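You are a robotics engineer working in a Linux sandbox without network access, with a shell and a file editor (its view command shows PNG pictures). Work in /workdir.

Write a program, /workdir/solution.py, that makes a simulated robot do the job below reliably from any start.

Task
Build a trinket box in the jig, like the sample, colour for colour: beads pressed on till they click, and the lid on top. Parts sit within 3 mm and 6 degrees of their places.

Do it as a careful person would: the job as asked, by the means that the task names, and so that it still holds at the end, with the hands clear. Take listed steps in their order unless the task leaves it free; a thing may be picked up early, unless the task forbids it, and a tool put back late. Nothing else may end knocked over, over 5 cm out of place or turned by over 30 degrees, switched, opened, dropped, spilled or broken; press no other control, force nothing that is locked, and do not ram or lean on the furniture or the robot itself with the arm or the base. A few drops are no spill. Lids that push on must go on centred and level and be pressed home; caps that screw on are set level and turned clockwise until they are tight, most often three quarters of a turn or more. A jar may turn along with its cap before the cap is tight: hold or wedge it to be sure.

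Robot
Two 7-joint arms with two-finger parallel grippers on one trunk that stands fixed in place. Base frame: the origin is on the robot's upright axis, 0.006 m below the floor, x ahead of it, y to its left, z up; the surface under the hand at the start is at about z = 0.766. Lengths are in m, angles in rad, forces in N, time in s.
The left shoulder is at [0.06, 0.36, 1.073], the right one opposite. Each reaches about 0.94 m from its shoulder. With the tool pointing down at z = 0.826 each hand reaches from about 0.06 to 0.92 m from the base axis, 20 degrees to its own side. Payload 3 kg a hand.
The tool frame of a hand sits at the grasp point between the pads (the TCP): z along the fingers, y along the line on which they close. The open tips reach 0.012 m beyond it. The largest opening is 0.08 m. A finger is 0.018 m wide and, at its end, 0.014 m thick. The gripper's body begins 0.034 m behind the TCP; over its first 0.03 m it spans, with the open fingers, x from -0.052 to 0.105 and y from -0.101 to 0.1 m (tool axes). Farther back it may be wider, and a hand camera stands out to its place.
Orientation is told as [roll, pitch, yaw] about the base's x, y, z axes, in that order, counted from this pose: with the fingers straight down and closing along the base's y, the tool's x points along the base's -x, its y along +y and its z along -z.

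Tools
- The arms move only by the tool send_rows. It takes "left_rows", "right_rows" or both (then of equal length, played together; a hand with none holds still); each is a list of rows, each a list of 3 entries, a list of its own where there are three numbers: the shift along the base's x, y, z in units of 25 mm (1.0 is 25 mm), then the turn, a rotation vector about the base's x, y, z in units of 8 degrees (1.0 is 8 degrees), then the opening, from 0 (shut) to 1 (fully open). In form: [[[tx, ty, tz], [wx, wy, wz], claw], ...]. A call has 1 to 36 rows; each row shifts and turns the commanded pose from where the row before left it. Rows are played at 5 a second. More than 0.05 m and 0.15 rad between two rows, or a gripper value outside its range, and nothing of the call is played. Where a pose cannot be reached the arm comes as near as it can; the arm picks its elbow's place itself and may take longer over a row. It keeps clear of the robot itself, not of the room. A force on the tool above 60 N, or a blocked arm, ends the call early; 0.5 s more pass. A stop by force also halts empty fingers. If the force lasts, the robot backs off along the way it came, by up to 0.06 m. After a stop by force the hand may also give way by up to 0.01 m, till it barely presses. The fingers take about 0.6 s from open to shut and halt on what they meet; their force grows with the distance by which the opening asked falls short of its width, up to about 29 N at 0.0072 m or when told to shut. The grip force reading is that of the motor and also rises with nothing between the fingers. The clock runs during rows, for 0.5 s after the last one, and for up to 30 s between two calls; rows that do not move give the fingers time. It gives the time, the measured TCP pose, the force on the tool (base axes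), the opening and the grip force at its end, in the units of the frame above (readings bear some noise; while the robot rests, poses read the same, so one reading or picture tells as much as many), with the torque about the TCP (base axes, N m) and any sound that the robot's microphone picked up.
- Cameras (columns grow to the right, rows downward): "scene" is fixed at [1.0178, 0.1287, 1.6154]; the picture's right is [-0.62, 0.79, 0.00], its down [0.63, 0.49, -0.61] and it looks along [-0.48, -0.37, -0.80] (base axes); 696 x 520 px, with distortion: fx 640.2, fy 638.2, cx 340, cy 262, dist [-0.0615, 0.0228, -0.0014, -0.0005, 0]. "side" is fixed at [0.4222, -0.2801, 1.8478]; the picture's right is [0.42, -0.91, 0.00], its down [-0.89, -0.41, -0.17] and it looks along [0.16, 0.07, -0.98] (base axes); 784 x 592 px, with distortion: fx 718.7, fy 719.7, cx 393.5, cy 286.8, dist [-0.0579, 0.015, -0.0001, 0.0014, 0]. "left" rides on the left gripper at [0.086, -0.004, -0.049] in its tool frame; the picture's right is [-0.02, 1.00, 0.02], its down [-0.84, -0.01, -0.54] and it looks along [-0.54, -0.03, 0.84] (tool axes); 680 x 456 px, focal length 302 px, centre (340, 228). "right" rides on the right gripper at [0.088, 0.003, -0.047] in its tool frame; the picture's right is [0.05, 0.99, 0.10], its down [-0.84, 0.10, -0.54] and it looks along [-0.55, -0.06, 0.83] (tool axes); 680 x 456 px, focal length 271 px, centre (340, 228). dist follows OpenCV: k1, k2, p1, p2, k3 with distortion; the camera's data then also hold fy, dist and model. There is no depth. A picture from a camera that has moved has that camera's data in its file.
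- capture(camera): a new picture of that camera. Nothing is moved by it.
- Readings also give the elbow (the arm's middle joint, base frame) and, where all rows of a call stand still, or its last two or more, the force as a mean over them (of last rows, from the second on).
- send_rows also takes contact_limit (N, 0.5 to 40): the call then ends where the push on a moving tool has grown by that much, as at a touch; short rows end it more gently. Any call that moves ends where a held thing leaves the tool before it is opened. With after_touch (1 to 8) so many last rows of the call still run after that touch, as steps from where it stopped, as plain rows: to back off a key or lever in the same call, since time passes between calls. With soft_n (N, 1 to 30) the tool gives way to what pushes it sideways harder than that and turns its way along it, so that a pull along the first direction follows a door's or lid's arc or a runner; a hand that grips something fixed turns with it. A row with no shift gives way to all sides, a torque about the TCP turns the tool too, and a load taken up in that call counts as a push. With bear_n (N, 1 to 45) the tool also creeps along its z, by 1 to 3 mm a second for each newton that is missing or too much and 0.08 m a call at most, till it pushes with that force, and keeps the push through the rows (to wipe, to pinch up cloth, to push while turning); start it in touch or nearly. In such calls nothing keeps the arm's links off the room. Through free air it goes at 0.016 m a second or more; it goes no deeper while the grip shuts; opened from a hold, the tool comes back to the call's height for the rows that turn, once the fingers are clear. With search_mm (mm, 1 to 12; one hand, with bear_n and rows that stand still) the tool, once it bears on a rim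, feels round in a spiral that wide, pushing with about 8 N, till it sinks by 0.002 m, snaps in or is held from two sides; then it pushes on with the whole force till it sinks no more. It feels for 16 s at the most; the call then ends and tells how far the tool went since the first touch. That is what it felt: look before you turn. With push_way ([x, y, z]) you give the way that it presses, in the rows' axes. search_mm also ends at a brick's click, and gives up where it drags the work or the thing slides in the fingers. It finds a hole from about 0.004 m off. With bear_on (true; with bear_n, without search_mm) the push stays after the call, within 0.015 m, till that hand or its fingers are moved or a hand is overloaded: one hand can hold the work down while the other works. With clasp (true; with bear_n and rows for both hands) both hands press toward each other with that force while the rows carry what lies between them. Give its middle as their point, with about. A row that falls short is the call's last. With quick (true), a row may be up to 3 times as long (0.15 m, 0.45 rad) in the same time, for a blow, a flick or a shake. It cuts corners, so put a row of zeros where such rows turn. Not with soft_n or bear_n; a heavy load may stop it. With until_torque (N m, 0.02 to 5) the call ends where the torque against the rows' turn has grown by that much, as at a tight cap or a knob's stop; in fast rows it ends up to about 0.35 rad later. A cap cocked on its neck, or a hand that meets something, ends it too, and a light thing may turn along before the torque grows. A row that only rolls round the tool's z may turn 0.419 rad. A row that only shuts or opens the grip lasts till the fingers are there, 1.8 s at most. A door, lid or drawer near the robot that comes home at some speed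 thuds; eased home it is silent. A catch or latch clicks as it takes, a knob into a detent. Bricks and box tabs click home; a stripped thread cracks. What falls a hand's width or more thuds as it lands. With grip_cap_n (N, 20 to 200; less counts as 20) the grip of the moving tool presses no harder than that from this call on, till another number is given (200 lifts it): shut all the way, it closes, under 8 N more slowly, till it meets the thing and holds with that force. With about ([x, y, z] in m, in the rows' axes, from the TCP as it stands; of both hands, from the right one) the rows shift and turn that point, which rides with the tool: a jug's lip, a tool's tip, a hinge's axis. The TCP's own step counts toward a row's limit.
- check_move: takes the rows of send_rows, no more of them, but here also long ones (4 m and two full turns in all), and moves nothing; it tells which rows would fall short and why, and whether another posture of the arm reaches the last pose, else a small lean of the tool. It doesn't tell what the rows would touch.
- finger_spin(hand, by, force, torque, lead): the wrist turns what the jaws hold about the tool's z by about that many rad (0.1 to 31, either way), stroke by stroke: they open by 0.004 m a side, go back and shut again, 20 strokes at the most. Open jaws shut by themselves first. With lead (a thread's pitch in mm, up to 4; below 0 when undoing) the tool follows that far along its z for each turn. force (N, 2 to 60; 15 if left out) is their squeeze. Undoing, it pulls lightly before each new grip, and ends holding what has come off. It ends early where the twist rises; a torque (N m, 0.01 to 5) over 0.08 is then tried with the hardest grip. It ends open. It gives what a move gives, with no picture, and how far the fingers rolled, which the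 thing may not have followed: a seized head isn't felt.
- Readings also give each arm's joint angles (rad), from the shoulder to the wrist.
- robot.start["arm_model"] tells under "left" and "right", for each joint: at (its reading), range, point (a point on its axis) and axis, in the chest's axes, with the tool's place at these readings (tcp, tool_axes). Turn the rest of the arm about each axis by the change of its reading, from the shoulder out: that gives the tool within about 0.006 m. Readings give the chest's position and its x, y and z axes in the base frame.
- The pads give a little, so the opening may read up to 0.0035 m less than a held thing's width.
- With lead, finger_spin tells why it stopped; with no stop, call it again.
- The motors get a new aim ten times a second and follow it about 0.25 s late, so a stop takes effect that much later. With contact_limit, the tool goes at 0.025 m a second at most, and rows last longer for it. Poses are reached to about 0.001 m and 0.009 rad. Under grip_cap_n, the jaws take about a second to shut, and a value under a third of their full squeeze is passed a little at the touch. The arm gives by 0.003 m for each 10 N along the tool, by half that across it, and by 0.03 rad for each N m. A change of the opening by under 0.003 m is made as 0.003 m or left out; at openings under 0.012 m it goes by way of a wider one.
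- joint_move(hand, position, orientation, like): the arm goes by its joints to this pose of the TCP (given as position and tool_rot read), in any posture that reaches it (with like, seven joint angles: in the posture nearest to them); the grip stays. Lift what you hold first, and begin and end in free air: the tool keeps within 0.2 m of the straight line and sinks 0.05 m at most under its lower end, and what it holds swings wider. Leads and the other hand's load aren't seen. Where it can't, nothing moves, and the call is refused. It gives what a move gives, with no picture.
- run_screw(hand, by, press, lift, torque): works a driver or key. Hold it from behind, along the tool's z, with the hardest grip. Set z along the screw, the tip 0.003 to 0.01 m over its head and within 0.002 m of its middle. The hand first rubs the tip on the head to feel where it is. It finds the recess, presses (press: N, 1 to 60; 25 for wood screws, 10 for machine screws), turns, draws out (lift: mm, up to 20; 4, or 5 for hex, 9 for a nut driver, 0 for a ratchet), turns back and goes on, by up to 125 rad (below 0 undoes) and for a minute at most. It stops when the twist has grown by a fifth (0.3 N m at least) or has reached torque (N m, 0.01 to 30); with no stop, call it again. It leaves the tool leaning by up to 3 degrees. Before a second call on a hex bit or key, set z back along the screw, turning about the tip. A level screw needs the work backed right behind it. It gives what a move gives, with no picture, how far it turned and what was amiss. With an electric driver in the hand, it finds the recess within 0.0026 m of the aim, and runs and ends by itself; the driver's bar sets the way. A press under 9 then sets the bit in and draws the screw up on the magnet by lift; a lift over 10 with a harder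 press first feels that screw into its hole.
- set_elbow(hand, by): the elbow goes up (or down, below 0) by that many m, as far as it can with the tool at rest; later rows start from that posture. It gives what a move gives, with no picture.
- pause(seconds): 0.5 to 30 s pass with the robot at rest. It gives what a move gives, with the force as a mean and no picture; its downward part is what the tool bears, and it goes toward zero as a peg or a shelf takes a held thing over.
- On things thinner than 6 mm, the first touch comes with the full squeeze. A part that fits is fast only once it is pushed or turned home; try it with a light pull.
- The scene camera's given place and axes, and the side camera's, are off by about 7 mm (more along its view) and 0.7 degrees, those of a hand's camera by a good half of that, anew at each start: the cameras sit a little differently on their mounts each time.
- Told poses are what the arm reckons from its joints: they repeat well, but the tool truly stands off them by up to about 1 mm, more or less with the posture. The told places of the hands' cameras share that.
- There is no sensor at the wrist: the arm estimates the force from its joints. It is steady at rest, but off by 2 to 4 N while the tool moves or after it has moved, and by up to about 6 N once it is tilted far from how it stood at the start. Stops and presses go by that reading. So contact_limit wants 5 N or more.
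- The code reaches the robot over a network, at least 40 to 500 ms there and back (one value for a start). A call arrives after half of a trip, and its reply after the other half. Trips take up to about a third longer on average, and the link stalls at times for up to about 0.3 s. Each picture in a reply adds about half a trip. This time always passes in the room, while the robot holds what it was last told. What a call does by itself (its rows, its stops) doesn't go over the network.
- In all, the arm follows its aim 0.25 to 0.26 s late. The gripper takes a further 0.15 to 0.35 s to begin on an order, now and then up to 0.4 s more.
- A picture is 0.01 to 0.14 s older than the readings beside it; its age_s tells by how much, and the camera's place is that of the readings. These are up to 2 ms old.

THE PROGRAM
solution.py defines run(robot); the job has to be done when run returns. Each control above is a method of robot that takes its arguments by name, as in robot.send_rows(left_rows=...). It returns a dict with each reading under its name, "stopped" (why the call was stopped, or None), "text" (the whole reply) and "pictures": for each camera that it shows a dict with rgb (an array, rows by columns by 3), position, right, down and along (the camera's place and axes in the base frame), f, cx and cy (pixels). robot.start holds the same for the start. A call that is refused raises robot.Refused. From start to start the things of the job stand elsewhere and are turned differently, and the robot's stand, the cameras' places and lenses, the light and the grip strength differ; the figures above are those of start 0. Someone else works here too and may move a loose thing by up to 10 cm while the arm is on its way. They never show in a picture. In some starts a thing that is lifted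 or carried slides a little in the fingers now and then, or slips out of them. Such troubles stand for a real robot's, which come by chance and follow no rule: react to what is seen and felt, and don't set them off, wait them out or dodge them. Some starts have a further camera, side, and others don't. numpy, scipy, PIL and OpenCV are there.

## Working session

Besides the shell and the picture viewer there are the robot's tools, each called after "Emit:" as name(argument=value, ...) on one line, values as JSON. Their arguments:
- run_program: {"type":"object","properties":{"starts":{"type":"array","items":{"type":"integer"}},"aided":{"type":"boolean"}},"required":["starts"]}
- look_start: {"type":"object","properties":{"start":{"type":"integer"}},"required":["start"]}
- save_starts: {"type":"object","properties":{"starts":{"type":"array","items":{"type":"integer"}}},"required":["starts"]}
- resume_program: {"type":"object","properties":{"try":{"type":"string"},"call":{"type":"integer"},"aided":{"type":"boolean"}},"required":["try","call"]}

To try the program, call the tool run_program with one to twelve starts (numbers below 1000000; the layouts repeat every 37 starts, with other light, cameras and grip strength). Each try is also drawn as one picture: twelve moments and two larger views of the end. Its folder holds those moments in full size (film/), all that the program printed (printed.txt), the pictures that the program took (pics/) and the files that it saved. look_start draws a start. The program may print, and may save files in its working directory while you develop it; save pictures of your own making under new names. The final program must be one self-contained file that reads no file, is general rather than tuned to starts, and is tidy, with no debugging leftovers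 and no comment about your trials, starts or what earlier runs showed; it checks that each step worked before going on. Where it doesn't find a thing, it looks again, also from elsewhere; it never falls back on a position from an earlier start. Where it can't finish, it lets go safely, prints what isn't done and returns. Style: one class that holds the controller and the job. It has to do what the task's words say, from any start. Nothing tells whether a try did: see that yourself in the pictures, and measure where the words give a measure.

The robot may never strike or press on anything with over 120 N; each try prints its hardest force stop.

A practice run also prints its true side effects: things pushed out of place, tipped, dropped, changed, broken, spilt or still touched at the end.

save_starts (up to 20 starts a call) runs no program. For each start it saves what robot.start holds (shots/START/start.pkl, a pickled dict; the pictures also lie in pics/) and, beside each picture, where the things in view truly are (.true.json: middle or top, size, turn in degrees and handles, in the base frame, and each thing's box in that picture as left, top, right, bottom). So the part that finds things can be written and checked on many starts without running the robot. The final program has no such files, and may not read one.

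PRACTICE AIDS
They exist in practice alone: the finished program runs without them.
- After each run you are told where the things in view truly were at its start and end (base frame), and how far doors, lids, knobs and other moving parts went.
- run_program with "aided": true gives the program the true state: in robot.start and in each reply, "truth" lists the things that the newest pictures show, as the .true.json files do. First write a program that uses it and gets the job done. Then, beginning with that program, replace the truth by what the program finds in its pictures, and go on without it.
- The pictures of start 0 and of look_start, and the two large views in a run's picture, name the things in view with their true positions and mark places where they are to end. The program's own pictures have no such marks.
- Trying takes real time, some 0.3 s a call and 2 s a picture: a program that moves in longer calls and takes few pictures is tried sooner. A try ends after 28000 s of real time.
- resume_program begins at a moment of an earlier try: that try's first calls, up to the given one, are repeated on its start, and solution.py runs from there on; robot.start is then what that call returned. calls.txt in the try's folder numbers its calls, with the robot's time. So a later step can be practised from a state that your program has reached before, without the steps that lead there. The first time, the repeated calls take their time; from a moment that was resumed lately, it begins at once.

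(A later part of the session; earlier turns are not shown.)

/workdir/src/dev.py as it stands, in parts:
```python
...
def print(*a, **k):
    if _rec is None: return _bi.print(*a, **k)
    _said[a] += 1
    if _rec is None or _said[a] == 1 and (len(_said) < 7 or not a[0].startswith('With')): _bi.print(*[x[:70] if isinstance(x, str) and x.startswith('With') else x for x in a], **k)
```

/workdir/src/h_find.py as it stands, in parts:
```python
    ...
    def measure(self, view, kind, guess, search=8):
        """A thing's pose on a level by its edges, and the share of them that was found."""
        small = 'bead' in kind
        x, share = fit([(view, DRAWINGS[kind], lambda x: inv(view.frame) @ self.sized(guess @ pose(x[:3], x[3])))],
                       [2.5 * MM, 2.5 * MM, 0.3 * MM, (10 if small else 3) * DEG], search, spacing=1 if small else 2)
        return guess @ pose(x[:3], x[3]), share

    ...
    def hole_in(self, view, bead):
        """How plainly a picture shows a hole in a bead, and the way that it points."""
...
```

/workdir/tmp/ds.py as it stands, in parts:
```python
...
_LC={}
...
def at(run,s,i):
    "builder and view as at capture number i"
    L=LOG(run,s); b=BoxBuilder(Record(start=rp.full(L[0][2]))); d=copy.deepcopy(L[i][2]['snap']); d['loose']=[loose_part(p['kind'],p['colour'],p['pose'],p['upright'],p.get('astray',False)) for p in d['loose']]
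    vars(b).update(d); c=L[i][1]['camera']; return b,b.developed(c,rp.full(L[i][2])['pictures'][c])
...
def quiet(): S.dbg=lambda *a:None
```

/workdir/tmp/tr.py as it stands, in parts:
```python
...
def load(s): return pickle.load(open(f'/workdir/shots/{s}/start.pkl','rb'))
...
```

```bash
cd /workdir && cat src/h_find.py src/i_plan.py
```

```text
    # ------------------------------------------------------------ the loose parts and the sample

    def solids(self, kind, frame):
        return [(frame @ self.in_metres(middle), half * self.scale) for middle, half in DRAWINGS[kind].solids]

    def standing(self, steps=None):
        """The solids of the jig, of what is built in it, and of the sample."""
        boxes = self.solids('jig', self.jig) + self.solids('floor', self.floor)
        for step in self.built if steps is None else steps:
            boxes += self.solids(step.kind, self.seat_of(step))
        return boxes + ([] if self.sample is None else self.solids('sample', self.sample))

    def measure(self, view, kind, guess, search=8):
        """A thing's pose on a level by its edges, and the share of them that was found."""
        small = 'bead' in kind
        x, share = fit([(view, DRAWINGS[kind], lambda x: inv(view.frame) @ self.sized(guess @ pose(x[:3], x[3])))],
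                       [2.5 * MM, 2.5 * MM, 0.3 * MM, (10 if small else 3) * DEG], search, spacing=1 if small else 2)
        return guess @ pose(x[:3], x[3]), share

    def by_holes(self, view, bar, along=25, across=7):
        """A bar's pose, slid to where its holes show best, and how much darker than their rims they are."""
        grid = level_grid([(-HOLE - along - 5, HOLE + along + 6), (-across - 5, across + 6)], BAR_HEIGHT, 1.0)
        light = np.log(read(view.rgb, project(view, apply(self.sized(bar), grid))).sum(2) + 30)
        rim = (abs(np.hypot(*np.mgrid[-5:6, -5:6]) - 4.6) < 0.5).astype(np.uint8)
        spot = np.maximum(cv2.erode(light, rim) - cv2.blur(light, (3, 3)), 0)[5:-5, 5:-5]
        both = (spot[:-2 * HOLE] + spot[2 * HOLE:]) / 2
        i, j = np.unravel_index(both.argmax(), both.shape)
        return bar @ pose(np.array([i - along, j - across, 0]) * self.scale), both.max()

    def in_sight(self, view, kind, frame):
        """Whether a picture would show a thing at this pose whole and from well above."""
        points = np.vstack([corners(box) for box in self.solids(kind, frame)])
        return (apart(frame, view.frame) < SIGHT * (view.frame[2, 3] - self.table)
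                and read_at(view, view.clear, points).min() > 0.5)

    def bead_in(self, view, guess):
        """A bead's pose, the share of its edges and whether its outline is that of an upright one."""
        at, share = self.measure(view, 'bead', guess)
        tries = [self.measure(view, 'lying bead', guess @ pose(yaw=yaw * DEG), 5) for yaw in range(0, 360, 30) if share < 0.85]
        lying, better = max(tries, key=lambda result: result[1], default=(None, 0))
        return (at, share, True) if better < share + 0.1 else (lying, better, False)

    def hole_in(self, view, bead):
        """How plainly a picture shows a hole in a bead, and the way that it points."""
        middle = bead[:3, 3] + (0, 0, BEAD_RADIUS * self.scale)
        eye = (view.frame[:3, 3] - middle) / norm(view.frame[:3, 3] - middle)

        def plainness(end):
            inner, rim = (apply(self.sized(end), ring(radius, BEAD_HEIGHT / 2)) for radius in (1, 5.2))
            darkness = 1 - read_at(view, view.rgb, inner).sum(1).mean() / (np.percentile(read_at(view, view.rgb, rim).sum(1), 25) + 1)
            on_bead = read_at(view, view.colours['plain'], rim).mean() > 0.7
            return darkness * on_bead * np.clip(3 * end[:3, 2] @ eye - 1, 0, 1)

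        end = max([pose(middle)] + [pose(middle, yaw * DEG, pitch * DEG) for yaw in range(0, 360, 6) for pitch in (82, 90, 98)],
                  key=plainness)
        in_view = read_at(view, blanked(view, self.standing(), MM), corners(self.solids('bead', bead)[0])).min() > 0.5
        return plainness(end) * in_view, end[:3, 2]

    def bar_in(self, view, guess):
        """A bar's pose, the share of its edges and whether its holes point up."""
        at, share = self.measure(view, 'bar', guess)
        slid, depth = self.by_holes(view, at)
        if depth > 0.12:
            return *self.measure(view, 'bar', slid, search=0), True
        at, share = self.measure(view, 'edgewise bar', at)
        beside = apply(self.sized(at), at_height(both_sides(patch(100, 1, (0, 17))), 7))
        return at, share * (read_at(view, view.colours['paper'], beside).mean() > 0.55), False

    def examined(self, view, kind, colour, guess):
        """The part that lies at about this pose, if there is one."""
        if kind == 'lid':
            at, share, upright = *self.measure(view, kind, guess), True
        else:
            at, share, upright = self.bar_in(view, guess) if kind == 'bar' else self.bead_in(view, guess)
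        if share < (0.7 if kind == 'bead' else 0.66) or not self.in_sight(view, kind, at):
            return None
        if colour == 'red':
            top = apply(self.sized(at), at_height(patch(70, 1), BAR_HEIGHT))
            is_pink = pinkness(read_at(view, view.balanced, top)) @ read_at(view, view.colours['red'], top) > 0
            colour = 'pink' if is_pink else 'purple'
        return loose_part(kind, colour, at, upright)

    def parts_in(self, view):
        """The loose parts that a picture shows well."""
        found = []
        area = around(view.frame, SIGHT * (view.frame[2, 3] - self.table) + 0.07)
        for (kind, colour), (pattern, height, turn_step, room, most) in SOUGHT.items():
            boxes = self.standing() + [box for part in found for box in self.solids(part.kind, part.pose)]
            matched = match(view, pattern, area, self.table + height * self.scale, self.scale,
                            np.arange(0, 180, turn_step) * DEG, blanked(view, boxes, MM))
            for _, guess in peaks(matched, 0.62 if kind == 'bead' else 0.5, np.multiply(room, MM), most + 3):
                guess = raised(guess, -height * self.scale)
                ahead, aside, _ = apply(inv(self.jig), guess[:3, 3])
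                if abs(ahead) < 0.22 and abs(aside) < 0.52 and self.in_sight(view, kind, guess):
                    part = self.examined(view, kind, colour, guess)
                    if part and not self.is_among(part, found):
                        found.append(part)
        return found

    def is_among(self, part, others):
        """Whether a part's middle lies in one of the others."""
        return any(self.room_around(other.kind, other.pose, part.pose[None, :3, 3]) < 5 * MM for other in others)

    def stray_in(self, views, kind, colour, near):
        """A part that lies anyhow, also on or against other things, as pictures from several sides show it."""
        pattern, height, turn_step, room, _ = SOUGHT[kind, tone_of(colour)]
        known = [(part, part.pose) for part in self.loose] + [(step, self.seat_of(step)) for step in self.built]
        boxes = self.solids('sample', self.sample) + (self.standing([]) if colour == 'plain' else [])
        for thing, at in known:
            if (thing.kind, tone_of(thing.colour)) == (kind, tone_of(colour)) or (thing.kind, colour) == ('lid', 'plain'):
                boxes += self.solids(thing.kind, at)
        masks = [blanked(view, boxes, 2 * MM) for view in views]
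        seeds = [seed for (view, mask), z in product(zip(views, masks), (0.01, 0.045, 0.08))
                 for _, seed in peaks(match(view, pattern, around(near, 0.17), self.table + z, self.scale,
                                            np.arange(0, 180, 2 * turn_step) * DEG, mask), 0.2, np.multiply(room, MM), 2)]
        if not seeds:
            return None
        tilts = {'bar': (25, 0), 'bead': (0, 0), 'lid': (20, 20)}[kind]
        score, at = match_in_space(views, masks, pattern, self.scale, seeds, np.r_[0.012, 0.012, 0.02, np.radians((10, *tilts))])
        dbg('stray', kind, colour, score, at[:3, 3], yaw_of(at) / DEG, tilt_of(at) / DEG)
        if score < (0.7 if kind == 'lid' else 0.33) or not 0 < at[2, 3] - self.table < 0.11 or apply(inv(self.jig), at[:3, 3])[0] > 0.125:
            return None
        return loose_part(kind, colour, at @ pose((0, 0, -height * self.scale)), astray=True)

    def is_gone(self, view, part):
        """Whether a picture shows bare paper where a part was."""
        points = apply(self.sized(part.pose), at_height(patch(9 if part.kind == 'bead' else 100, 3), 9))
        seen = read_at(view, blanked(view, self.standing(), MM), points)
        return seen.mean() > 0.3 and read_at(view, view.colours['paper'], points) @ seen > 0.25 * seen.sum()

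    def notice(self, view):
        """Bring the list of loose parts up to date with a picture."""
        found = self.parts_in(view)
        self.loose = found + [part for part in self.loose if not self.is_among(part, found)
                              and not (self.in_sight(view, part.kind, part.pose) and self.is_gone(view, part))]
        return found

    def forget(self, part):
        self.loose = [other for other in self.loose if other is not part]

    def sample_in(self, view):
        """The sample's pose by one picture, and the share of its edges that bear it out."""
        matched = match(view, SAMPLE_PATTERN, WORK_AREA, self.table + (CARD + 74) * self.scale, self.scale,
                        np.arange(0, 180, 5) * DEG, step=3 * MM)
        return max([self.measure(view, 'sample', raised(guess, -74 * self.scale) @ pose(yaw=turn), search=12)
                    for _, guess in peaks(matched, 0.45, (0.1, 0.1), 2) for turn in (0, np.pi / 2)],
                   key=lambda result: result[1], default=(None, 0.0))

    def layer_votes(self, view):
        """For each layer of the sample and each colour: how much of it a picture shows on the sample's sides."""
        votes = np.zeros((len(COLOURS), len(COLOURS)))
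        for layer, side in product(range(len(COLOURS)), (-1, 1)):
            bar = self.sample @ self.in_metres(bar_seat(layer, side))
            face = apply(self.sized(bar), at_height(patch(64, 1, (0, side * BAR_WIDTH / 2)), BAR_HEIGHT / 2))
            to_eye = view.frame[:3, 3] - face.mean(0)
            if side * bar[:3, 1] @ to_eye > 0.3 * norm(to_eye):
                seen = {name: read_at(view, view.colours[name] * view.clear, face) for name in ('red', 'plain', 'green')}
                pink = pinkness(read_at(view, view.balanced, face)) > 0.3
                seen.update(pink=seen['red'] * pink, purple=seen['red'] * ~pink)
                votes[layer] += [seen[colour].mean() for colour in COLOURS]
        return votes

    def read_sample(self, views):
        """Find the sample, look at its sides, and give the colours of its layers from the bottom up."""
        sightings = [self.sample_in(view) for view in views]
        self.sample = max(sightings, key=lambda result: result[1])[0]
        if self.sample is None:
            return None
        hand = 'left' if self.sample[1, 3] > self.jig[1, 3] else 'right'
        ahead = bearing(hand, self.sample[:3, 3])
        facing = ahead + wrapped(yaw_of(self.sample) - ahead, np.pi / 2)
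        close = []
        for turn in (0, 90, -90, 20, 70):
            yaw = facing + SIDE[hand] * turn * DEG
            foot = apply(pose(self.sample[:3, 3], yaw), (-0.05, 0, 0.02))
            close.append(self.look_at(hand, foot, tool_pose(foot, yaw, -8 * DEG), 0.15))
            sightings.append(self.sample_in(close[-1]))
            self.sample, share = max(sightings, key=lambda result: result[1])
            votes = sum(self.layer_votes(view) for view in close)
            *_, (second, _), (first, order) = sorted((votes[range(len(order)), order].sum(), order)
                                                     for order in permutations(range(len(COLOURS))))
            dbg('sample', share, self.sample[:3, 3], votes)
            if share > 0.5 and first - second > 1.3:
                return [COLOURS[index] for index in order]
        return None

    def survey(self, hand, asides=(0.0, 0.16, 0.31)):
        """Pictures of a hand's side of the table."""
        points = [apply(self.jig, (-0.085, SIDE[hand] * aside, 0)) for aside in asides]
        return [self.look_at(hand, point, tool_pose(point, yaw_of(self.jig), 12 * DEG), 0.23) for point in points]

    def looks_round(self, hand, point, lean, height):
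        """Pictures of a point from four sides, taken as they are asked for."""
        yaws = bearing(hand, point) - SIDE[hand] * np.radians((-80, 10, 95, 180))
        now = swing_and_turn(hand, self.aim[hand])[1]
        for yaw in yaws if abs(yaws[0] - now) < abs(yaws[-1] - now) else yaws[::-1]:
            yield self.look_at(hand, point, tool_pose(point, yaw, lean * DEG), height)

    def clutter_in(self, views):
        """Points on whatever stands behind the jig: all that no picture shows as bare paper, and the table's back."""
        strip = level_grid([(0.105, BACK + 0.04), (-0.55, 0.22)], 0, 5 * MM)
        grid, paper = apply(self.jig, strip), False
        for view in views:
            seen = read(view.colours['paper'] * view.clear, project(view, grid))
            seen *= norm(grid - view.frame[:3, 3], axis=2) < 2.4 * (view.frame[2, 3] - self.table)
            paper |= cv2.erode(seen, np.ones((3, 3))) > 0.5
        taken = (~paper | (strip[..., 0] > BACK)).astype(np.uint8)
        feet = grid[::2, ::2][cv2.morphologyEx(taken, cv2.MORPH_OPEN, np.ones((7, 7)), borderValue=0)[::2, ::2] > 0]
        return np.vstack([feet + (0, 0, z) for z in np.linspace(0.01, CLUTTER_HEIGHT, 5)])

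    # ------------------------------------------------------------ planning
    # A plan tells which hand comes down on which part and how (take), and what is done then (action).

    def obstacles(self, near, but=None, steps=None):
        """Points on everything around a pose, except on one loose part; now, or after some steps."""
        boxes = self.standing(steps) + [box for part in self.loose if part is not but for box in self.solids(part.kind, part.pose)]
        points = np.vstack([filled([(middle, half + MM) for middle, half in boxes if half[2] > MM]), self.clutter])
        return points[norm(points - near[:3, 3], axis=1) < 0.3]

    def room_around(self, kind, frame, points):
        return clearance(self.solids(kind, pose()), apply(inv(frame), points))

    def effort(self, hand, tool, gap, points):
        """The cost of having the tool at a pose."""
        cost = strain(hand, tool)
        if cost == np.inf or apply(tool, HAND_CORNERS)[:, 2].min() - abs(tool[2, 1]) * gap / 2 < self.table:
            return np.inf
        cost += 4 * sum(apart(tool, other) < 0.01 and norm(turn_between(tool, other)) < 12 * DEG for other in self.blocked)
        return cost + crowding(hand_room(hand, tool, gap, points))

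    def hold(self, part, hand, grip, points, skews=((0, 0),)):
        """The best way for a hand to have this grip on a loose part: the tool's pose and the opening."""
        best, spot = NO_WAY, grip.tool[:3, 3]
        for (yaw, roll), turn in product(np.radians(skews), np.radians(grip.turns)):
            tool = part.pose @ pose(yaw=turn) @ pose(spot, yaw, 0, roll) @ shifted(grip.tool, -spot)
            skewness = 0.2 * (abs(yaw) + abs(roll)) / DEG
            least = strain(hand, tool) + skewness
            if least >= best.cost or yaw and self.room_around(part.kind, tool @ inv(grip.tool), points) < 2 * MM:
                continue
            width = (GRIP_WIDTH[part.kind] * self.scale + 0.02 * abs(np.sin(yaw)) + 0.012 * abs(np.sin(roll))) / np.cos(yaw)
            for spare, tightness in ((0.014, 0), (0.008, 0.5), (0.004, 2)):
                if least + tightness < best.cost:
                    cost = tightness + skewness + self.effort(hand, tool, width + spare, points)
                    best = cheapest([best, Record(cost=cost, tool=tool, opening=width + spare, part=tool @ inv(grip.tool))])
        return best

    def around_seat(self, step):
        """The obstacles around a seat; a bead's own dowel is none."""
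        seat = self.seat_of(step)
        points = self.obstacles(seat)
        if step.kind == 'bead':
            local = apply(inv(seat), points)
            points = points[(local[:, 2] > 2 * MM) & (norm(local[:, :2], axis=1) > 0.01)]
        return points

    def fitting(self, step, hand, grip, points):
        """The best way to bring a part to its seat with this grip: its turn and roll, and how far it slides by itself."""
        seat, best = self.seat_of(step), NO_WAY
        entry = self.entry_height(step)
        opening = GRIP_WIDTH[step.kind] * self.scale + RELEASE
        for roll, turn in product(ROLLS[step.kind], grip.turns):
            tilt = pose(yaw=turn * DEG, roll=roll * DEG)
            if roll:
                slides = [entry - TIP_DEPTH]
            else:
                slides = np.arange(0, max(MM, entry - 0.014), 3 * MM) if step.kind == 'bar' else [0.0]
            for slide in slides:
                tool = raised(seat, slide) @ tilt @ grip.tool
                cost = max(strain(hand, tool), strain(hand, raised(tool, entry + HOVER - slide)))
                cost += 100 * slide + 0.4 * abs(roll) + (20 if roll else 0)
                if cost < best.cost:
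                    cost += self.effort(hand, tool, opening, points) - strain(hand, tool)
                    best = cheapest([best, Record(cost=cost, tilt=tilt, slide=slide, rolled=bool(roll))])
        return best

    def fittings(self, step):
        """All hands and grips with which a step can be done, the best first."""
        points = self.around_seat(step)
        ways = [(hand, grip, self.fitting(step, hand, grip, points)) for hand in SIDE for grip in GRIPS[step.kind]]
        return ranked(Record(cost=grip.cost + way.cost, hand=hand, grip=grip, way=way) for hand, grip, way in ways)

    def takings(self, part, points, grips, most):
        """The best few hands and grips with which a part can be taken up."""
        best = []
        for grip, hand in product(ranked(grips), SIDE):
            if len(best) < most or grip.cost < best[-1].cost:
                take = self.hold(part, hand, grip, points, SKEWS[part.kind])
                best = ranked(best + [Record(cost=grip.cost + take.cost, part=part, hand=hand, grip=grip, take=take)])[:most]
        return best

    def direct_plan(self, part, points, fittings):
        """The best plan that brings a part straight to its seat."""
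        best = NO_WAY
        for option in fittings:
            extra = option.cost - fittings[0].cost
            if extra < min(best.cost, DETOUR):
                take = self.hold(part, option.hand, option.grip, points)
                best = cheapest([best, Record(cost=extra + take.cost, action='fit', part=part, hand=option.hand,
                                              grip=option.grip, take=take, way=option.way)])
        return best

    def onward_plan(self, part, points, fittings):
        """The best plan for a part without moving it elsewhere first: to fit it, or to turn it the right way up."""
        if part.astray:
            return NO_WAY
        if part.upright:
            return self.direct_plan(part, points, fittings)
        return Record(**vars(cheapest(self.takings(part, points, TURNING_GRIPS[part.kind], 1))), action='turn')

    def free_places(self, part):
        """Poses on the paper where a part would have room, each with the obstacles around it."""
        points = np.vstack([self.obstacles(self.jig @ pose((0, aside, 0)), part) for aside in (-0.2, 0.2)])
        grid = apply(self.jig, level_grid(PAPER, 0, 0.01))
        room = np.minimum(cKDTree(points[:, :2]).query(grid[..., :2])[0], 0.08) - 0.1 * norm(grid - part.pose[:3, 3], axis=2)
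        room -= 0.1 * abs(apply(inv(self.jig), grid)[..., 0] + 0.09)
        for _, spot in peaks((grid, room + 1, 0 * room), 0.5, (0.035, 0.035), 24):
            near = points[norm(points - spot[:3, 3], axis=1) < 0.25]
            for yaw in {'bead': [0], 'lying bead': range(0, 360, 45)}.get(shape_of(part), range(0, 180, 15)):
                place = spot @ pose(yaw=yaw * DEG)
                outline = np.vstack([corners(box) for box in self.solids(part.kind, inv(self.jig) @ place)])
                if outline[:, 0].min() > PAPER[0][0] - 0.012 and self.room_around(part.kind, place, near) > 0.012:
                    yield place, near

    def relay_plan(self, part, points, fittings):
        """The best plan that lays a part down elsewhere, where it is easy to go on with."""
        best, takings = NO_WAY, self.takings(part, points, MOVING_GRIPS[shape_of(part)], 8)
        for place, near in self.free_places(part) if takings else ():
            moved = loose_part(part.kind, part.colour, place, part.upright)
            onward = min(self.onward_plan(moved, near, fittings[:8]).cost, 3 * DETOUR)
            for option in takings:
                cost = DETOUR + onward + option.cost
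                if cost < best.cost:
                    put = self.hold(moved, option.hand, option.grip, near)
                    best = cheapest([best, Record(**dict(vars(option), cost=cost + put.cost), action='lay', put=put)])
            if best.cost < DETOUR + takings[0].cost + 1:
                break
        return best

    def dragging_plan(self, part, points, fittings):
        """The best plan that draws a bar, with the shut fingertips on its top, to where it is easy to go on with."""
        near = cKDTree(points[:, :2])
        axis = apply(self.sized(part.pose), np.outer(np.linspace(-50, 50, 51), (1, 0, 0)))
        later = self.obstacles(part.pose, part, self.steps[:WALL_STEPS]) if part.astray else points

        def outlook(shift):
            rooms = [near.query((axis + share * shift)[:, :2])[0].min() for share in np.linspace(0, 1, 12)]
            before, after = (apply(inv(self.jig), axis + by)[:, 0] for by in (0, shift))
            if min(rooms) < min(rooms[0] - MM, 0.011) or after.min() < PAPER[0][0] or after.max() > max(before.max(), 0.085):
                return NO_WAY
            moved = loose_part(part.kind, part.colour, shifted(part.pose, shift), part.upright)
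            onward = min(self.onward_plan(moved, later, fittings[:8]).cost,
                         3 * DETOUR - 100 * self.room_around(part.kind, raised(moved.pose, 0.05), later))
            return Record(cost=1.5 * DETOUR + onward + 10 * (norm(shift) + abs(shift @ part.pose[:3, 1])), shift=shift)

        best = NO_WAY
        for option in ranked(outlook(length * pose(yaw=yaw_of(part.pose) + way * DEG)[:3, 0])
                             for way, length in product(range(0, 360, 20), (0.025, 0.05, 0.08, 0.115)))[:8]:
            if option.cost + 2 < best.cost:
                best = cheapest([best, self.stroke(part, points[points[:, 2] > self.table + 8 * MM], option.shift, option.cost)])
        return best

    def stroke(self, part, points, shift, least_cost):
        """The best hand and path that draw a bar by a shift. They touch it on its trailing half, lest it tip over."""
        best, trailing = NO_WAY, -3 * shift @ part.pose[:3, 1] / norm(shift)
        for lean, offset, yaw, hand in product((12, 28, 50), (0, -25, 25, -45, 45), range(0, 360, 18), SIDE):
            spot = np.multiply((offset, trailing, BAR_HEIGHT if part.upright else BAR_WIDTH), self.scale)
            start = part.pose @ tool_pose(spot, yaw * DEG, lean * DEG) @ pose((0.009, 0, -0.012))
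            path = [shifted(raised(start, -4 * MM), share * shift) for share in (0, 0.5, 1)]
            cost = least_cost + 0.03 * lean + 0.1 * abs(offset)
            for tool in [start] + path:
                cost += self.effort(hand, tool, 0, points) if cost < best.cost else 0
            best = cheapest([best, Record(cost=cost, action='drag', part=part, hand=hand, start=start, path=path, shift=shift)])
        return best

    def plan_for(self, parts, fittings):
        """The best plan for any of these parts; the roundabout ones are only sought when they may be better."""
        cases = [(part, self.obstacles(part.pose, part)) for part in parts]
        plans = [self.onward_plan(part, points, fittings) for part, points in cases]
        if cheapest(plans).cost > DETOUR:
            plans += [self.relay_plan(part, points, fittings) for part, points in cases]
        if cheapest(plans).cost > 2 * DETOUR:
            plans += [self.dragging_plan(part, points, fittings) for part, points in cases if self.can_slide(part)]
        return ranked(plans)

    def can_slide(self, part):
        """Whether a part is a bar that lies on the table, and not in or on the box."""
        axis = apply(inv(self.floor) @ self.sized(part.pose), at_height(patch(2 * HOLE, 1), 0))
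        return part.kind == 'bar' and axis[:, 2].max() < 4 * MM and abs(axis[:, :2]).max(1).min() > 0.06

    def gets_walled_in(self, part):
        """Whether no hand could get at a part once the walls stand."""
        points = self.obstacles(part.pose, part, self.steps[:WALL_STEPS])
        return (apart(part.pose, self.jig) < 0.13 and cheapest(self.takings(part, points, MOVING_GRIPS[part.kind], 1)).cost > DETOUR
                and (part.kind != 'bar' or self.dragging_plan(part, points, []).cost > 5 * DETOUR))

    def spare_place(self):
        """The best way to lay the held part on the table; the last centimetre is left to the touch."""
        held, best = self.held, NO_WAY
        for place, near in self.free_places(loose_part(held.kind, held.colour, self.tool(held.hand) @ held.pose)):
            hovering = loose_part(held.kind, held.colour, raised(place, 0.01))
            best = cheapest([best, self.hold(hovering, held.hand, self.present_grip(), near + (0, 0, 0.01))])
            if best.cost < 1:
                break
        if best is NO_WAY:
            raise Mishap(f'there is no room to lay the {held.kind} down')
        return Record(part=raised(best.part, -0.01), opening=best.opening)

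    def present_grip(self):
        return Record(tool=inv(self.held.pose), turns=GRIPS[self.held.kind][0].turns)
```

```bash
cd /workdir && cat src/j_work.py src/m_job.py
```

```text
    # ------------------------------------------------------------ handling parts

    def reach_for(self, hand, part, tool, opening):
        """Bring the open fingers down around a part, making sure on the way that it is still there."""
        self.claw[hand] = opening / FULL_GAP
        self.travel(hand, raised(tool, 0.09))
        if self.lower(hand, raised(tool, 0.03)) > 3 * MM or self.is_gone(self.look(hand), part):
            raise Mishap(f'the {part.kind} is not as it was')
        if self.lower(hand, tool) > (7 if part.astray else 3) * MM or apart(self.tool(hand), tool) > 4 * MM:
            self.blocked.append(tool)
            raise Mishap(f'something was in the way to the {part.kind}')

    def take(self, plan):
        """Take a part and lift it."""
        hand, part = plan.hand, plan.part
        self.reach_for(hand, part, plan.take.tool, plan.take.opening)
        self.set_gap(hand, 0)
        dbg('gap', self.gap(hand), 'tool err', (self.tool(hand) - plan.take.tool)[:3, 3] * 1000)
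        if not -5 * MM < self.gap(hand) - GRIP_WIDTH[part.kind] * self.scale < (1 if plan.action == 'fit' else 5) * MM:
            self.set_gap(hand, plan.take.opening)
            raise Mishap(f'the fingers missed the {part.kind}')
        self.held = Record(hand=hand, kind=part.kind, colour=part.colour, upright=part.upright or bool(plan.grip.laid),
                           pose=inv(self.tool(hand)) @ plan.take.tool @ inv((plan.grip.laid or plan.grip).tool))
        self.forget(part)
        self.rise(hand, self.safe_height(self.aim[hand]))
        self.check_grip(self.look(hand), unsure=True)

    def drag(self, plan):
        self.reach_for(plan.hand, plan.part, plan.start, 0)
        for tool in plan.path:
            self.move(plan.hand, tool, 5 * MM, rest=1)
            dbg('stroke', ((self.tool(plan.hand) - tool)[:3, 3] * 1000).round(1), self.state[plan.hand + '_ft_force'])
        plan.part.pose, plan.part.astray = shifted(plan.part.pose, plan.shift), False
        self.rise(plan.hand)

    def hand_over(self):
        """Pass an edgewise bar to the other hand, which takes it a quarter turn further round, and so with its holes up."""
        held, grip = self.held, TURNING_GRIPS['bar'][0]
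        giver, taker = held.hand, OTHER[held.hand]

        def tools(yaw):
            axis = pose((self.jig[0, 3] - 0.11, 0, self.table + 0.17), yaw)
            roll = SIDE[taker] * np.cos(yaw) * 45 * DEG
            return (axis @ pose(roll=roll) @ pose((0, 0, -BAR_WIDTH / 2 * self.scale)) @ inv(held.pose),
                    axis @ pose(roll=-roll) @ pose((0, 0, -BAR_HEIGHT / 2 * self.scale), np.pi) @ grip.tool)

        giving, taking = min(tools(0), tools(np.pi), key=lambda pair: strain(giver, pair[0]) + strain(taker, pair[1]))
        self.carry(giving)
        try:
            self.claw[taker] = 0.4
            self.move(taker, taking @ pose((0, 0, -0.1)), 0.036)
            self.move(taker, taking, 0.012)
            self.set_gap(taker, 0)
            dbg('handover', self.gap(taker), self.state[taker + '_ft_force'], (self.tool(taker) - taking)[:3, 3] * 1000)
            if -3 * MM < self.gap(taker) - BAR_WIDTH * self.scale < MM:
                held.hand, held.pose, held.upright = taker, inv(grip.tool), True
        finally:
            empty = self.working = OTHER[held.hand]
            self.set_gap(empty, 0.032)
            self.move(empty, self.aim[empty] @ pose((0, 0, -0.08)))
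            self.change_to(held.hand)

    def safe_height(self, tool):
        """The least height over the table at which the tool and the held part, over this place, clear everything."""
        held, points = self.held, self.obstacles(tool)
        sag = tool[2, 3] - min(corners(box)[:, 2].min() for box in self.solids(held.kind, tool @ held.pose))
        points, height = points[points[:, 2] > self.table + CARRY_HEIGHT], sag + CARRY_HEIGHT + 0.08
        while height > sag + CARRY_HEIGHT + MM:
            lower = within_reach(held.hand, raised(tool, self.table + height - 0.008 - tool[2, 3]))
            if min(hand_room(held.hand, lower, 0.016, points), self.room_around(held.kind, lower @ held.pose, points)) < 0.011:
                break
            height -= 0.008
        return height

    def carry(self, to, via=()):
        """Carry the held part to a pose, no higher than the things on the way demand, so that it cannot fall far."""
        hand, start = self.held.hand, self.aim[self.held.hand]
        stops = [raised(tool, start[2, 3] - tool[2, 3]) for tool in (start, *via, to)]
        path = [tool for a, b in zip(stops, stops[1:]) for tool in glide(hand, a, b, 0.022)]
        heights = maximum_filter1d([self.safe_height(tool) for tool in path], 3)
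        heights = np.minimum(np.maximum.accumulate(heights), np.maximum.accumulate(heights[::-1])[::-1])
        rows = np.arange(len(path))
        heights = (heights - 0.02 * abs(rows - rows[:, None])).max(1)
        path = [within_reach(hand, raised(tool, self.table + height - tool[2, 3])) for tool, height in zip(path, heights)]
        self.go(hand, glide(hand, start, path[0], 0.02) + path[1:] + glide(hand, path[-1], to, 0.016), 2)

    def let_go(self, opening):
        hand, self.held = self.held.hand, None
        self.set_gap(hand, opening)
        self.rise(hand)

    def grip_in(self, view, guess, play):
        """The held part's pose in the tool's frame by its edges, and the share of them that was found."""
        held, to_camera = self.held, inv(self.mount[self.held.hand])
        x, share = fit([(view, DRAWINGS[shape_of(held)], lambda x: to_camera @ self.sized(guess @ pose(x[:3], *x[3:])))],
                       PLAY[held.kind] * play, search=10 * play, spacing=0.7 if held.kind == 'bead' else 1.5)
        return guess @ pose(x[:3], *x[3:]), share

    def check_grip(self, view, unsure=False):
        """Measure how the held part sits between the fingers; what it hides is then left out of the picture."""
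        held = self.held
        if self.gap(held.hand) < 5 * MM:
            raise Mishap(f'the {held.kind} slipped out')
        at, share = self.grip_in(view, held.pose, 1)
        if unsure or share < 0.7:
            guesses = [(held.pose, 3)]
            if shape_of(held) == 'bar':
                guesses.append((inv(view.tool) @ self.by_holes(view, view.tool @ at, 20, 1)[0], 1))
                guesses += [(pose((0, 0, out * MM), pitch=pitch * DEG) @ held.pose, 2)
                            for out, pitch in product((0, -5, 5), (0, -8, 8, -16, 16)) if share < 0.55]
            other, better = max((self.grip_in(view, *guess) for guess in guesses), key=lambda result: result[1])
            if better > share + 0.04:
                at, share = other, better
        change = inv(held.pose) @ at
        dbg('in hand', round(share, 2), (change[:3, 3] * 1000).round(2), (Rotation.from_matrix(change[:3, :3]).as_rotvec() / DEG).round(2))
        if share > 0.6:
            held.pose = at
        view.in_front += [(middle, half + 2 * MM) for middle, half in self.solids(held.kind, inv(self.mount[held.hand]) @ held.pose)]
        return share > 0.6

    def check_floor(self, view):
        """Measure where the floor lies in the jig."""
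        drawing = assembled([(DRAWINGS['floor'], pose())] + [(bar_drawing(drilled=False) if step.kind == 'bar'
                                                              else DRAWINGS[step.kind], step.seat) for step in self.built])
        guess = raised(self.floor, self.table - self.floor[2, 3])
        x, share = fit([(view, drawing, lambda x: inv(view.frame) @ self.sized(guess @ pose(x[:3], x[3])))],
                       [1.2 * MM, 1.2 * MM, 0.4 * MM, 0.7 * DEG], search=8)
        dbg('floor', round(share, 2), (x[:3] * 1000).round(2), round(x[3] / DEG, 2))
        if share > 0.4:
            self.floor = guess @ pose(x[:3], x[3])

    def check_both(self):
        """Measure the held part and the floor in one picture. True if the part looks as it should."""
        view = self.look(self.held.hand)
        measured = self.check_grip(view)
        self.check_floor(view)
        return measured

    def put_down(self, put):
        """Lay the held part on the table."""
        held = self.held
        above = put.part @ inv(held.pose)
        self.carry(raised(above, self.table + self.safe_height(above) - above[2, 3]))
        self.check_grip(self.look(held.hand))
        self.lower(held.hand, put.part @ inv(held.pose))
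        self.loose.append(loose_part(held.kind, held.colour, put.part, held.upright))
        self.let_go(put.opening)

    # ------------------------------------------------------------ fitting parts

    def tool_over(self, step, way, height, aside=(0, 0)):
        """The tool's pose that has the held part at a height over its seat."""
        return self.seat_of(step) @ pose((*np.multiply(aside, MM), height)) @ way.tilt @ inv(self.held.pose)

    def height_over(self, step):
        """How far the held part, at its higher end, is over its seat."""
        reach = 0 if step.kind == 'bead' else HOLE * self.scale
        ends = apply(self.tool(self.held.hand) @ self.held.pose, [(-reach, 0, 0), (reach, 0, 0)])
        return ends[:, 2].max() - self.seat_of(step)[2, 3]

    def refitted(self, step, plan):
        """The planned way to the seat, or a new one if the part sits otherwise in the fingers."""
        tool = inv(self.held.pose)
        if norm((tool - plan.grip.tool)[:3, 3]) < 3 * MM and norm(turn_between(tool, plan.grip.tool)) < 3 * DEG:
            return plan.way
        way = self.fitting(step, plan.hand, self.present_grip(), self.around_seat(step))
        dbg('refit', way.cost, plan.way.cost)
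        if way.cost > plan.way.cost + DETOUR:
            raise Mishap(f'the {step.kind} sits badly in the fingers')
        return way

    def round_the_box(self, hand, to):
        """Poses that lead a bead to its corner outside of the walls, so that it cannot fall into the box."""
        start, end = (complex(*(tool - self.floor)[:2, 3]) for tool in (self.aim[hand], to))
        sweep, straight = np.angle(end / start), glide(hand, self.aim[hand], to, 0.01)
        count = int(abs(sweep) / (50 * DEG))
        spots = [(share, 0.11 * np.exp(1j * (np.angle(start) + share * sweep))) for share in np.arange(1, count + 1) / (count + 0.7)]
        return [shifted(tool, (spot.real, spot.imag, 0) + (self.floor - tool)[:3, 3])
                for share, spot in spots for tool in [straight[int(share * len(straight))]]]

    def try_on(self, step, plan, aside):
        """Line the held part up over its seat and lower it as far as the hand goes along. True if it went on."""
        hand, entry = plan.hand, self.entry_height(step)
        for _ in range(3):
            way = self.refitted(step, plan)
            self.move(hand, self.tool_over(step, way, entry + HOVER), 8 * MM, rest=3)
            self.check_both()
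            dbg('hover off', ((self.tool(hand) - self.tool_over(step, way, entry + HOVER))[:3, 3] * 1000).round(2))
            if apart(self.tool(hand), self.tool_over(step, way, 0)) < 1.2 * MM:
                break
        depth = TIP_DEPTH if way.rolled else 2 * TIP_DEPTH
        self.move(hand, self.tool_over(step, way, entry + HOVER / 2, aside), rest=1)
        self.lower(hand, self.tool_over(step, way, entry - depth, aside), 2 * MM)
        self.check_grip(self.look(hand))
        dbg('entered', round((self.height_over(step) - entry + depth) * 1000, 1), self.state[hand + '_ft_force'], bool(self.state['stopped']))
        if self.height_over(step) > entry - depth / 2 + MM / 2:
            return False
        if not way.rolled:
            self.lower(hand, raised(self.aim[hand], (way.slide or -2 * MM) - self.height_over(step)))
            dbg('lowered', round(self.height_over(step) * 1000, 1), way.slide, self.state[hand + '_ft_force'], bool(self.state['stopped']))
        return step.kind != 'lid' or self.height_over(step) < 2.5 * MM

    def install(self, step, plan):
        """Bring the held part to its seat, let it go, and make sure that it sits there."""
        hand, entry = plan.hand, self.entry_height(step)
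        self.clicked = False
        above = within_reach(hand, self.tool_over(step, self.refitted(step, plan), entry + 0.016), 0)
        self.carry(above, self.round_the_box(hand, above) if step.kind == 'bead' else ())
        if not self.check_both():
            raise Mishap(f'the {step.kind} sits badly in the fingers')
        for aside in FEELERS:
            if self.try_on(step, plan, aside):
                break
            self.move(hand, raised(self.aim[hand], max(0, entry - self.height_over(step)) + 0.012), 8 * MM)
            self.check_both()
        else:
            self.blocked.append(self.tool(hand))
            raise Mishap(f'the {step.kind} would not go on')
        self.let_go(GRIP_WIDTH[step.kind] * self.scale + RELEASE)
        if not self.is_seated(hand, step):
            raise Mishap(f'the {step.kind} is not in its place')

    def is_seated(self, hand, step):
        """Look, from another side too if need be, whether a part lies in its place."""
        ahead = bearing(hand, self.floor[:3, 3])
        for yaw in (yaw_of(self.aim[hand]), ahead + 60 * DEG, ahead - 60 * DEG):
            middle = (self.floor[:3, 3] + self.seat_of(step)[:3, 3]) / 2 + (0, 0, 0.02)
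            view = self.look_at(hand, middle, tool_pose(middle, yaw, 12 * DEG), 0.155)
            self.check_floor(view)
            view.in_front += [(inv(view.frame) @ frame, half) for frame, half in self.standing()]
            seat = self.seat_of(step)
            at, share = self.measure(view, step.kind, raised(seat, 1.5 * MM) if step.kind == 'bead' else seat, search=6)
            dbg('seated', round(share, 2), ((inv(seat) @ at)[:3, 3] * 1000).round(1), round(yaw_of(inv(seat) @ at) / DEG, 1))
            if share > (0.55 if step.kind == 'bead' else 0.66) and apart(at, seat) < 2.6 * MM and self.has_colour(view, step, seat):
                return True
        return False

    def has_colour(self, view, part, at):
        """Whether a picture shows a part's main colour at this pose."""
        ((colour, points, _), *_), height, *_ = SOUGHT[part.kind, tone_of(part.colour)]
        return read_at(view, view.colours[colour], apply(self.sized(at), at_height(points, height))).mean() > 0.6

    def press(self, step):
        """Press on a bead with the shut fingertips, harder and harder, until it clicks. True if it did."""
        middle, points = apply(self.sized(self.seat_of(step)), (0, 0, 10)), self.around_seat(step)

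        def cost(hand, tool):
            turn = norm(turn_between(self.aim[hand], tool)) if hand == self.working else 10
            return self.effort(hand, tool, 0, points) + 10 * (np.pi - tilt_of(tool)) + 0.3 * turn

        hand, tool = min(((hand, tool_pose(middle, yaw * DEG, lean * DEG) @ pose((0, 0, -0.012 - 8 * self.scale)))
                          for hand, yaw, lean in product(SIDE, range(0, 360, 15), range(-20, 31, 5))), key=lambda way: cost(*way))
        self.claw[hand] = 0.0
        self.travel(hand, raised(tool, 0.02))
        self.move(hand, raised(tool, 6 * MM), 8 * MM)
        unloaded = self.state[hand + '_ft_force'][2]
        for _ in range(18):
            off = (self.tool(hand) - tool)[:3, 3]
            dbg('press', (off * 1000).round(1), self.state[hand + '_ft_force'], self.clicked, hand, round(180 - tilt_of(tool) / DEG))
            if self.clicked or self.state[hand + '_ft_force'][2] - unloaded > PRESS or off[2] < -4 * MM:
                break
            self.follow(hand, [shifted(self.aim[hand], (-off[0], -off[1], -3 * MM))], 1)
        self.move(hand, raised(tool, 0.012), 8 * MM, rest=0)
        self.rise(hand)
        if off[2] < -4 * MM:
            raise Mishap('the bead is not on its dowel')
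        return self.clicked

    # ------------------------------------------------------------ the job

    def missing(self):
        """The kinds and colours of the parts that are neither fitted nor known to lie somewhere."""
        needed, known = (Counter((part.kind, part.colour) for part in parts) for parts in (self.steps, self.built + self.loose))
        return list(needed - known)

    def search_around(self, hand, point):
        """Look at a place from one side after another until no part is missing; failing that, seek strays there."""
        views = []
        for view in self.looks_round(hand, np.r_[point[:2], self.table], 0, 0.2):
            views.append(view)
            self.notice(view)
            if not self.missing():
                return
        for kind, colour in self.missing():
            self.loose += filter(None, [self.stray_in(views, kind, colour, pose(point))])

    def search(self):
        """Search one place after another until no part is missing."""
        for ahead, aside in ((-0.03, 0), (-0.05, -0.17), (-0.05, -0.35), (-0.05, 0.15), (-0.08, 0.3)):
            if self.missing():
                self.search_around('left' if aside > 0 else 'right', apply(self.jig, (ahead, aside, 0)))

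    def find_hole(self, hand, bead, view):
        """Tell how a bead lies: by a picture from above if it looks round in that, else from all sides."""
        views = [view]
        if self.measure(view, 'bead', bead.pose)[1] < 0.85:
            views += self.looks_round(hand, bead.pose[:3, 3], -25, TRAVEL_HEIGHT)
        plainness, way = max((self.hole_in(view, bead.pose) for view in views), key=lambda result: result[0])
        dbg('hole', plainness, way)
        bead.pose, bead.upright = pose(bead.pose[:3, 3], np.arctan2(-way[1], -way[0])), plainness < 0.2

    def seen_closely(self, plan):
        """The part of a plan, as a close look shows it."""
        part, point = plan.part, plan.part.pose[:3, 3]
        for turn in (0, 180, 90):
            view = self.look_at(plan.hand, point, tool_pose(point, yaw_of(plan.take.tool) + turn * DEG, 18 * DEG))
            for found in self.notice(view):
                if found.kind == part.kind and apart(found.pose, part.pose) < 0.013:
                    if found.kind == 'bead':
                        self.find_hole(plan.hand, found, view)
                    return found
            if not any(other is part for other in self.loose):
                break
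        self.forget(part)
        self.search_around(plan.hand, point)
        return None

    def next_plan(self, step):
        """The plan for the next thing that a step needs, checked by a close look; None if that shows a change."""
        fittings = self.fittings(step)
        parts = [part for part in self.loose if alike(part, step)]
        strays = [part for part in self.loose if part.astray]
        neighbours = [other for other in self.loose if not alike(other, step) and any(apart(other.pose, part.pose) < 0.08 for part in parts)]
        plans = self.plan_for(strays, []) or self.plan_for(parts, fittings) or self.plan_for(neighbours, [])
        if not plans:
            raise DeadEnd(f'no {name_of(step)} can be ' + ('taken' if parts else 'found'))
        plan = min(plans, key=lambda plan: plan.cost + 10 * apart(plan.part.pose, self.seat_of(step)))
        if plan.part.astray:
            return plan
        part = self.seen_closely(plan)
        return part and next(iter(self.plan_for([part], fittings if alike(part, step) else [])), None)

    def work_on(self, step):
        """Do the next thing that a step needs. True when its part is in place."""
        if not any(alike(part, step) for part in self.loose):
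            self.search()
        plan = self.next_plan(step)
        if plan is None:
            return False
        dbg('plan', len(self.built), name_of(plan.part), plan.action, plan.hand, plan.action != 'drag' and plan.grip.name, round(plan.cost, 1), plan.part.pose[:2, 3], plan.part.upright, plan.part.astray, plan.action == 'fit' and plan.way.rolled)
        if plan.action == 'drag':
            self.drag(plan)
            return False
        self.take(plan)
        if plan.action == 'fit':
            self.install(step, plan)
            return True
        if plan.action == 'turn' and not self.held.upright:
            self.hand_over()
        self.put_down(plan.put if plan.action == 'lay' else self.spare_place())
        return False

    def free_hand(self):
        """Lay down what a hand still holds, and raise it."""
        hand = self.held.hand if self.held else self.working
        self.change_to(hand)
        self.follow(hand, [], 2)
        if self.held and self.gap(hand) > 5 * MM:
            self.rise(hand, self.safe_height(self.aim[hand]))
            self.put_down(self.spare_place())
        self.held = None
        self.rise(hand)

    def recover(self, step):
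        """After a mishap: get the hand free and look how things lie. True if the step's part is in its place."""
        hand, place = self.working, self.tool(self.working)
        self.free_hand()
        self.loose = [part for part in self.loose if not part.astray]
        if apart(place, self.seat_of(step)) < 0.07 and self.is_seated(hand, step):
            return True
        self.search_around(hand, place[:3, 3])
        self.search()
        return False

    def do_step(self, step):
        """Get a step's part into its place, and a bead pressed on, whatever mishaps there are on the way."""
        upset, dead_ends = False, 0
        for _ in range(MOST_TRIES):
            try:
                in_place = upset and self.recover(step)
                upset = False
                if in_place or self.work_on(step):
                    if step.kind == 'bead' and not (self.clicked or self.press(step) or self.press(step)):
                        print('Not done: a bead was pressed hard but did not click.')
                    return True
            except Mishap as mishap:
                print(f'With the {name_of(step)}: {str(mishap)[:90]}.')
                dbg('MISHAP', mishap)
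                upset, dead_ends = True, dead_ends + isinstance(mishap, DeadEnd)
                if dead_ends > 1:
                    break
        return False

    def prepare(self):
        """Calibrate both hands, find the parts, and list the steps by the sample."""
        self.find_jig('left')
        views = self.survey('left')
        order = self.read_sample(views)
        self.find_jig('right')
        views += self.survey('right')
        self.clutter = self.clutter_in(views)
        order = order or self.read_sample(views + self.survey('right', [0.45]) + self.survey('left', [0.24, 0.45]))
        if not order:
            raise Mishap('the sample could not be read')
        self.steps = [Record(kind='bar', colour=colour, seat=bar_seat(layer, side))
                      for layer, colour in enumerate(order) for side in (-1, 1)]
        self.steps += [Record(kind='bead', colour=None, seat=seat) for seat in BEAD_SEATS]
        self.steps += [Record(kind='lid', colour=None, seat=LID_SEAT)]
        for view in views:
            self.notice(view)
        self.search()
        dbg(order, [(p.kind, p.colour) for p in self.loose])
        for part in self.loose:
            part.astray |= self.gets_walled_in(part)

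    def assemble(self):
        """Do the steps in their order; nothing can be built on a wall that lacks a bar."""
        for step in self.steps:
            if self.do_step(step):
                self.built.append(step)
            elif step.kind == 'bar':
                break
        lacking = Counter(map(name_of, self.steps)) - Counter(map(name_of, self.built))
        print('Not done: the box lacks ' + ', '.join(lacking.elements()) + '.' if lacking else 'All parts are in their places.')

    def build(self):
        try:
            self.prepare()
            self.assemble()
        except Mishap as mishap:
            print(f'Not done: nothing is built, as {mishap}.')
        for hand in sorted(SIDE, key=lambda hand: hand != self.working):
            try:
                if self.held:
                    self.free_hand()
                self.park(hand)
            except Mishap as mishap:
                print(f'Not done: the {hand} hand is not clear, as {mishap}.')


def run(robot):
    BoxBuilder(robot).build()
```

```bash
cd /workdir/tmp; tail -n +55 /tmp/bash_jobs.1000/1ca242b2948e/stdout | head -80; cat /tmp/bash_jobs.1000/1ca242b2948e/rc; cat /tmp/bash_jobs.1000/1ca242b2948e/stderr | tail; cat t42.py; cat resume.py
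```

```text
17 13 549 180 88 | .79 .88 .90 .95 .95 | .88 .85 .80 .69 .50 | .88 .60 .58 .42 .03
17 13 574 90 
real	8m20.793s
user	8m31.450s
sys	0m2.271s
from ds import *
from ds import _LC
quiet(); up=[]
for run,s,I,P,tilt,yaw,c in pickle.load(open('holes.pkl','rb')):
    if (run,s) not in _LC: _LC.clear()
    out=[]
    for i in I:
        b,v=at(run,s,i); a,sh=b.measure(v,'bead',P); out.append((sh,*b.hole_in(v,P),b.hole_in(v,a)[0]))
    if tilt==0 and len(I)==1: up.append(out[0][0]); continue
    print(run,s,I[0],tilt,int(yaw),'|',' '.join(f'{o[0]:.2f}' for o in out),'|',' '.join(f'{max(o[1],0):.2f}' for o in out),'|',' '.join(f'{max(o[3],0):.2f}' for o in out))
print(np.percentile(up,[0,10,50]))
# resume.py body.py run:start:snapcall ... : dev solution that takes the builder's state from a snapshot and runs body(b)
from ds import *
import base64,zlib,subprocess
D=[]
for a in sys.argv[2:]:
    run,s,i=map(int,a.split(':')); L=LOG(run,s); d=dict(L[i][2]['snap']); d.pop('state')
    d['told_mount']=BoxBuilder(Record(start=rp.full(L[0][2]))).told_mount; d['tag']=a; d['clutter']=d['clutter'].astype(np.float32); D.append(d)
open('/workdir/tmp/_res.py','w').write(f'''
import base64,zlib
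def _plain_run(robot):
    st=robot.pause(seconds=0.5)
    b=BoxBuilder(Record(start=dict(st,pictures={{h:robot.capture(camera=h)['pictures'][h] for h in SIDE}}))); b.robot=robot
    D=_pickle.loads(zlib.decompress(base64.b64decode({base64.b64encode(zlib.compress(pickle.dumps(D)))!r})))
    d=min(D,key=lambda d:sum(norm(d['aim'][h]-b.tool(h)) for h in SIDE)); d['loose']=[loose_part(p['kind'],p['colour'],p['pose'],p['upright'],p.get('astray',False)) for p in d['loose']]
    vars(b).update(d); body(b)
'''+open(sys.argv[1]).read())
subprocess.run(['/workdir/build.sh','src/dev.py','tmp/_res.py'])cat: /tmp/bash_jobs.1000/1ca242b2948e/rc: No such file or directory
```

```bash
cd /workdir/tmp; cat > t43.py <<'E'
from ds import *
from ds import _LC
quiet(); up=[]
for run,s,I,P,tilt,yaw,c in pickle.load(open('holes.pkl','rb')):
    if not ((tilt==0 and len(I)>1) or (run,s)==(17,9) and tilt or (tilt and len(I)==1)): continue
    if (run,s) not in _LC: _LC.clear()
    out=[]
    for i in I:
        b,v=at(run,s,i); a,sh=b.measure(v,'bead',P); out.append((sh,*b.hole_in(v,P)))
    print(run,s,I[0],tilt,int(yaw),'|',' '.join(f'{o[0]:.2f}' for o in out),'|',' '.join(f'{max(o[1],0):.2f}' for o in out),flush=True)
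E
time timeout 500 python3 t43.py
```

```text
17 13 663 180 -143 | 0.89 | 0.90
17 13 721 180 -144 | 0.86 | 0.89
17 13 779 180 -145 | 0.85 | 0.87
17 16 340 0 55 | 0.85 0.97 0.94 0.95 0.73 | 0.07 0.00 -0.00 -0.00 -0.00
17 24 347 0 -44 | 0.83 0.97 0.89 0.94 0.95 | -0.00 -0.00 -0.00 -0.00 -0.00
17 9 307 90 4 | 0.77 0.30 0.67 0.92 0.65 | -0.00 -0.00 0.06 0.16 -0.00
17 9 449 90 89 | 0.78 0.65 0.73 0.67 0.76 | 0.09 0.04 0.77 0.05 0.08
17 9 471 90 89 | 0.81 0.66 0.70 0.67 0.70 | 0.13 0.04 0.75 0.08 0.06
17 9 493 90 90 | 0.78 0.72 0.68 0.65 0.69 | 0.16 0.07 0.73 0.06 0.02
17 9 515 90 90 | 0.75 0.67 0.77 0.62 0.72 | 0.16 0.01 0.74 0.05 0.09
17 9 539 90 90 | 0.78 0.68 0.75 0.61 0.73 | 0.14 0.07 0.76 0.08 0.11
17 9 561 90 87 | 0.75 0.65 0.68 0.67 0.79 | 0.11 0.03 0.78 0.06 0.04
17 9 583 90 89 | 0.90 | 0.13
17 9 651 90 94 | 0.79 0.56 0.65 0.44 0.68 | 0.00 0.17 0.68 -0.00 -0.00
17 9 674 90 -179 | 0.86 | -0.00
17 9 686 90 -178 | 0.86 | -0.00
17 9 698 90 -176 | 0.83 0.62 0.68 0.56 0.65 | -0.00 0.04 0.20 0.00 -0.00
17 9 776 90 156 | 0.86 | -0.00
17 9 788 90 157 | 0.73 0.58 0.57 0.36 0.53 | -0.00 0.06 0.65 -0.00 0.01
real	0m10.334s
user	0m10.158s
sys	0m0.180s
```

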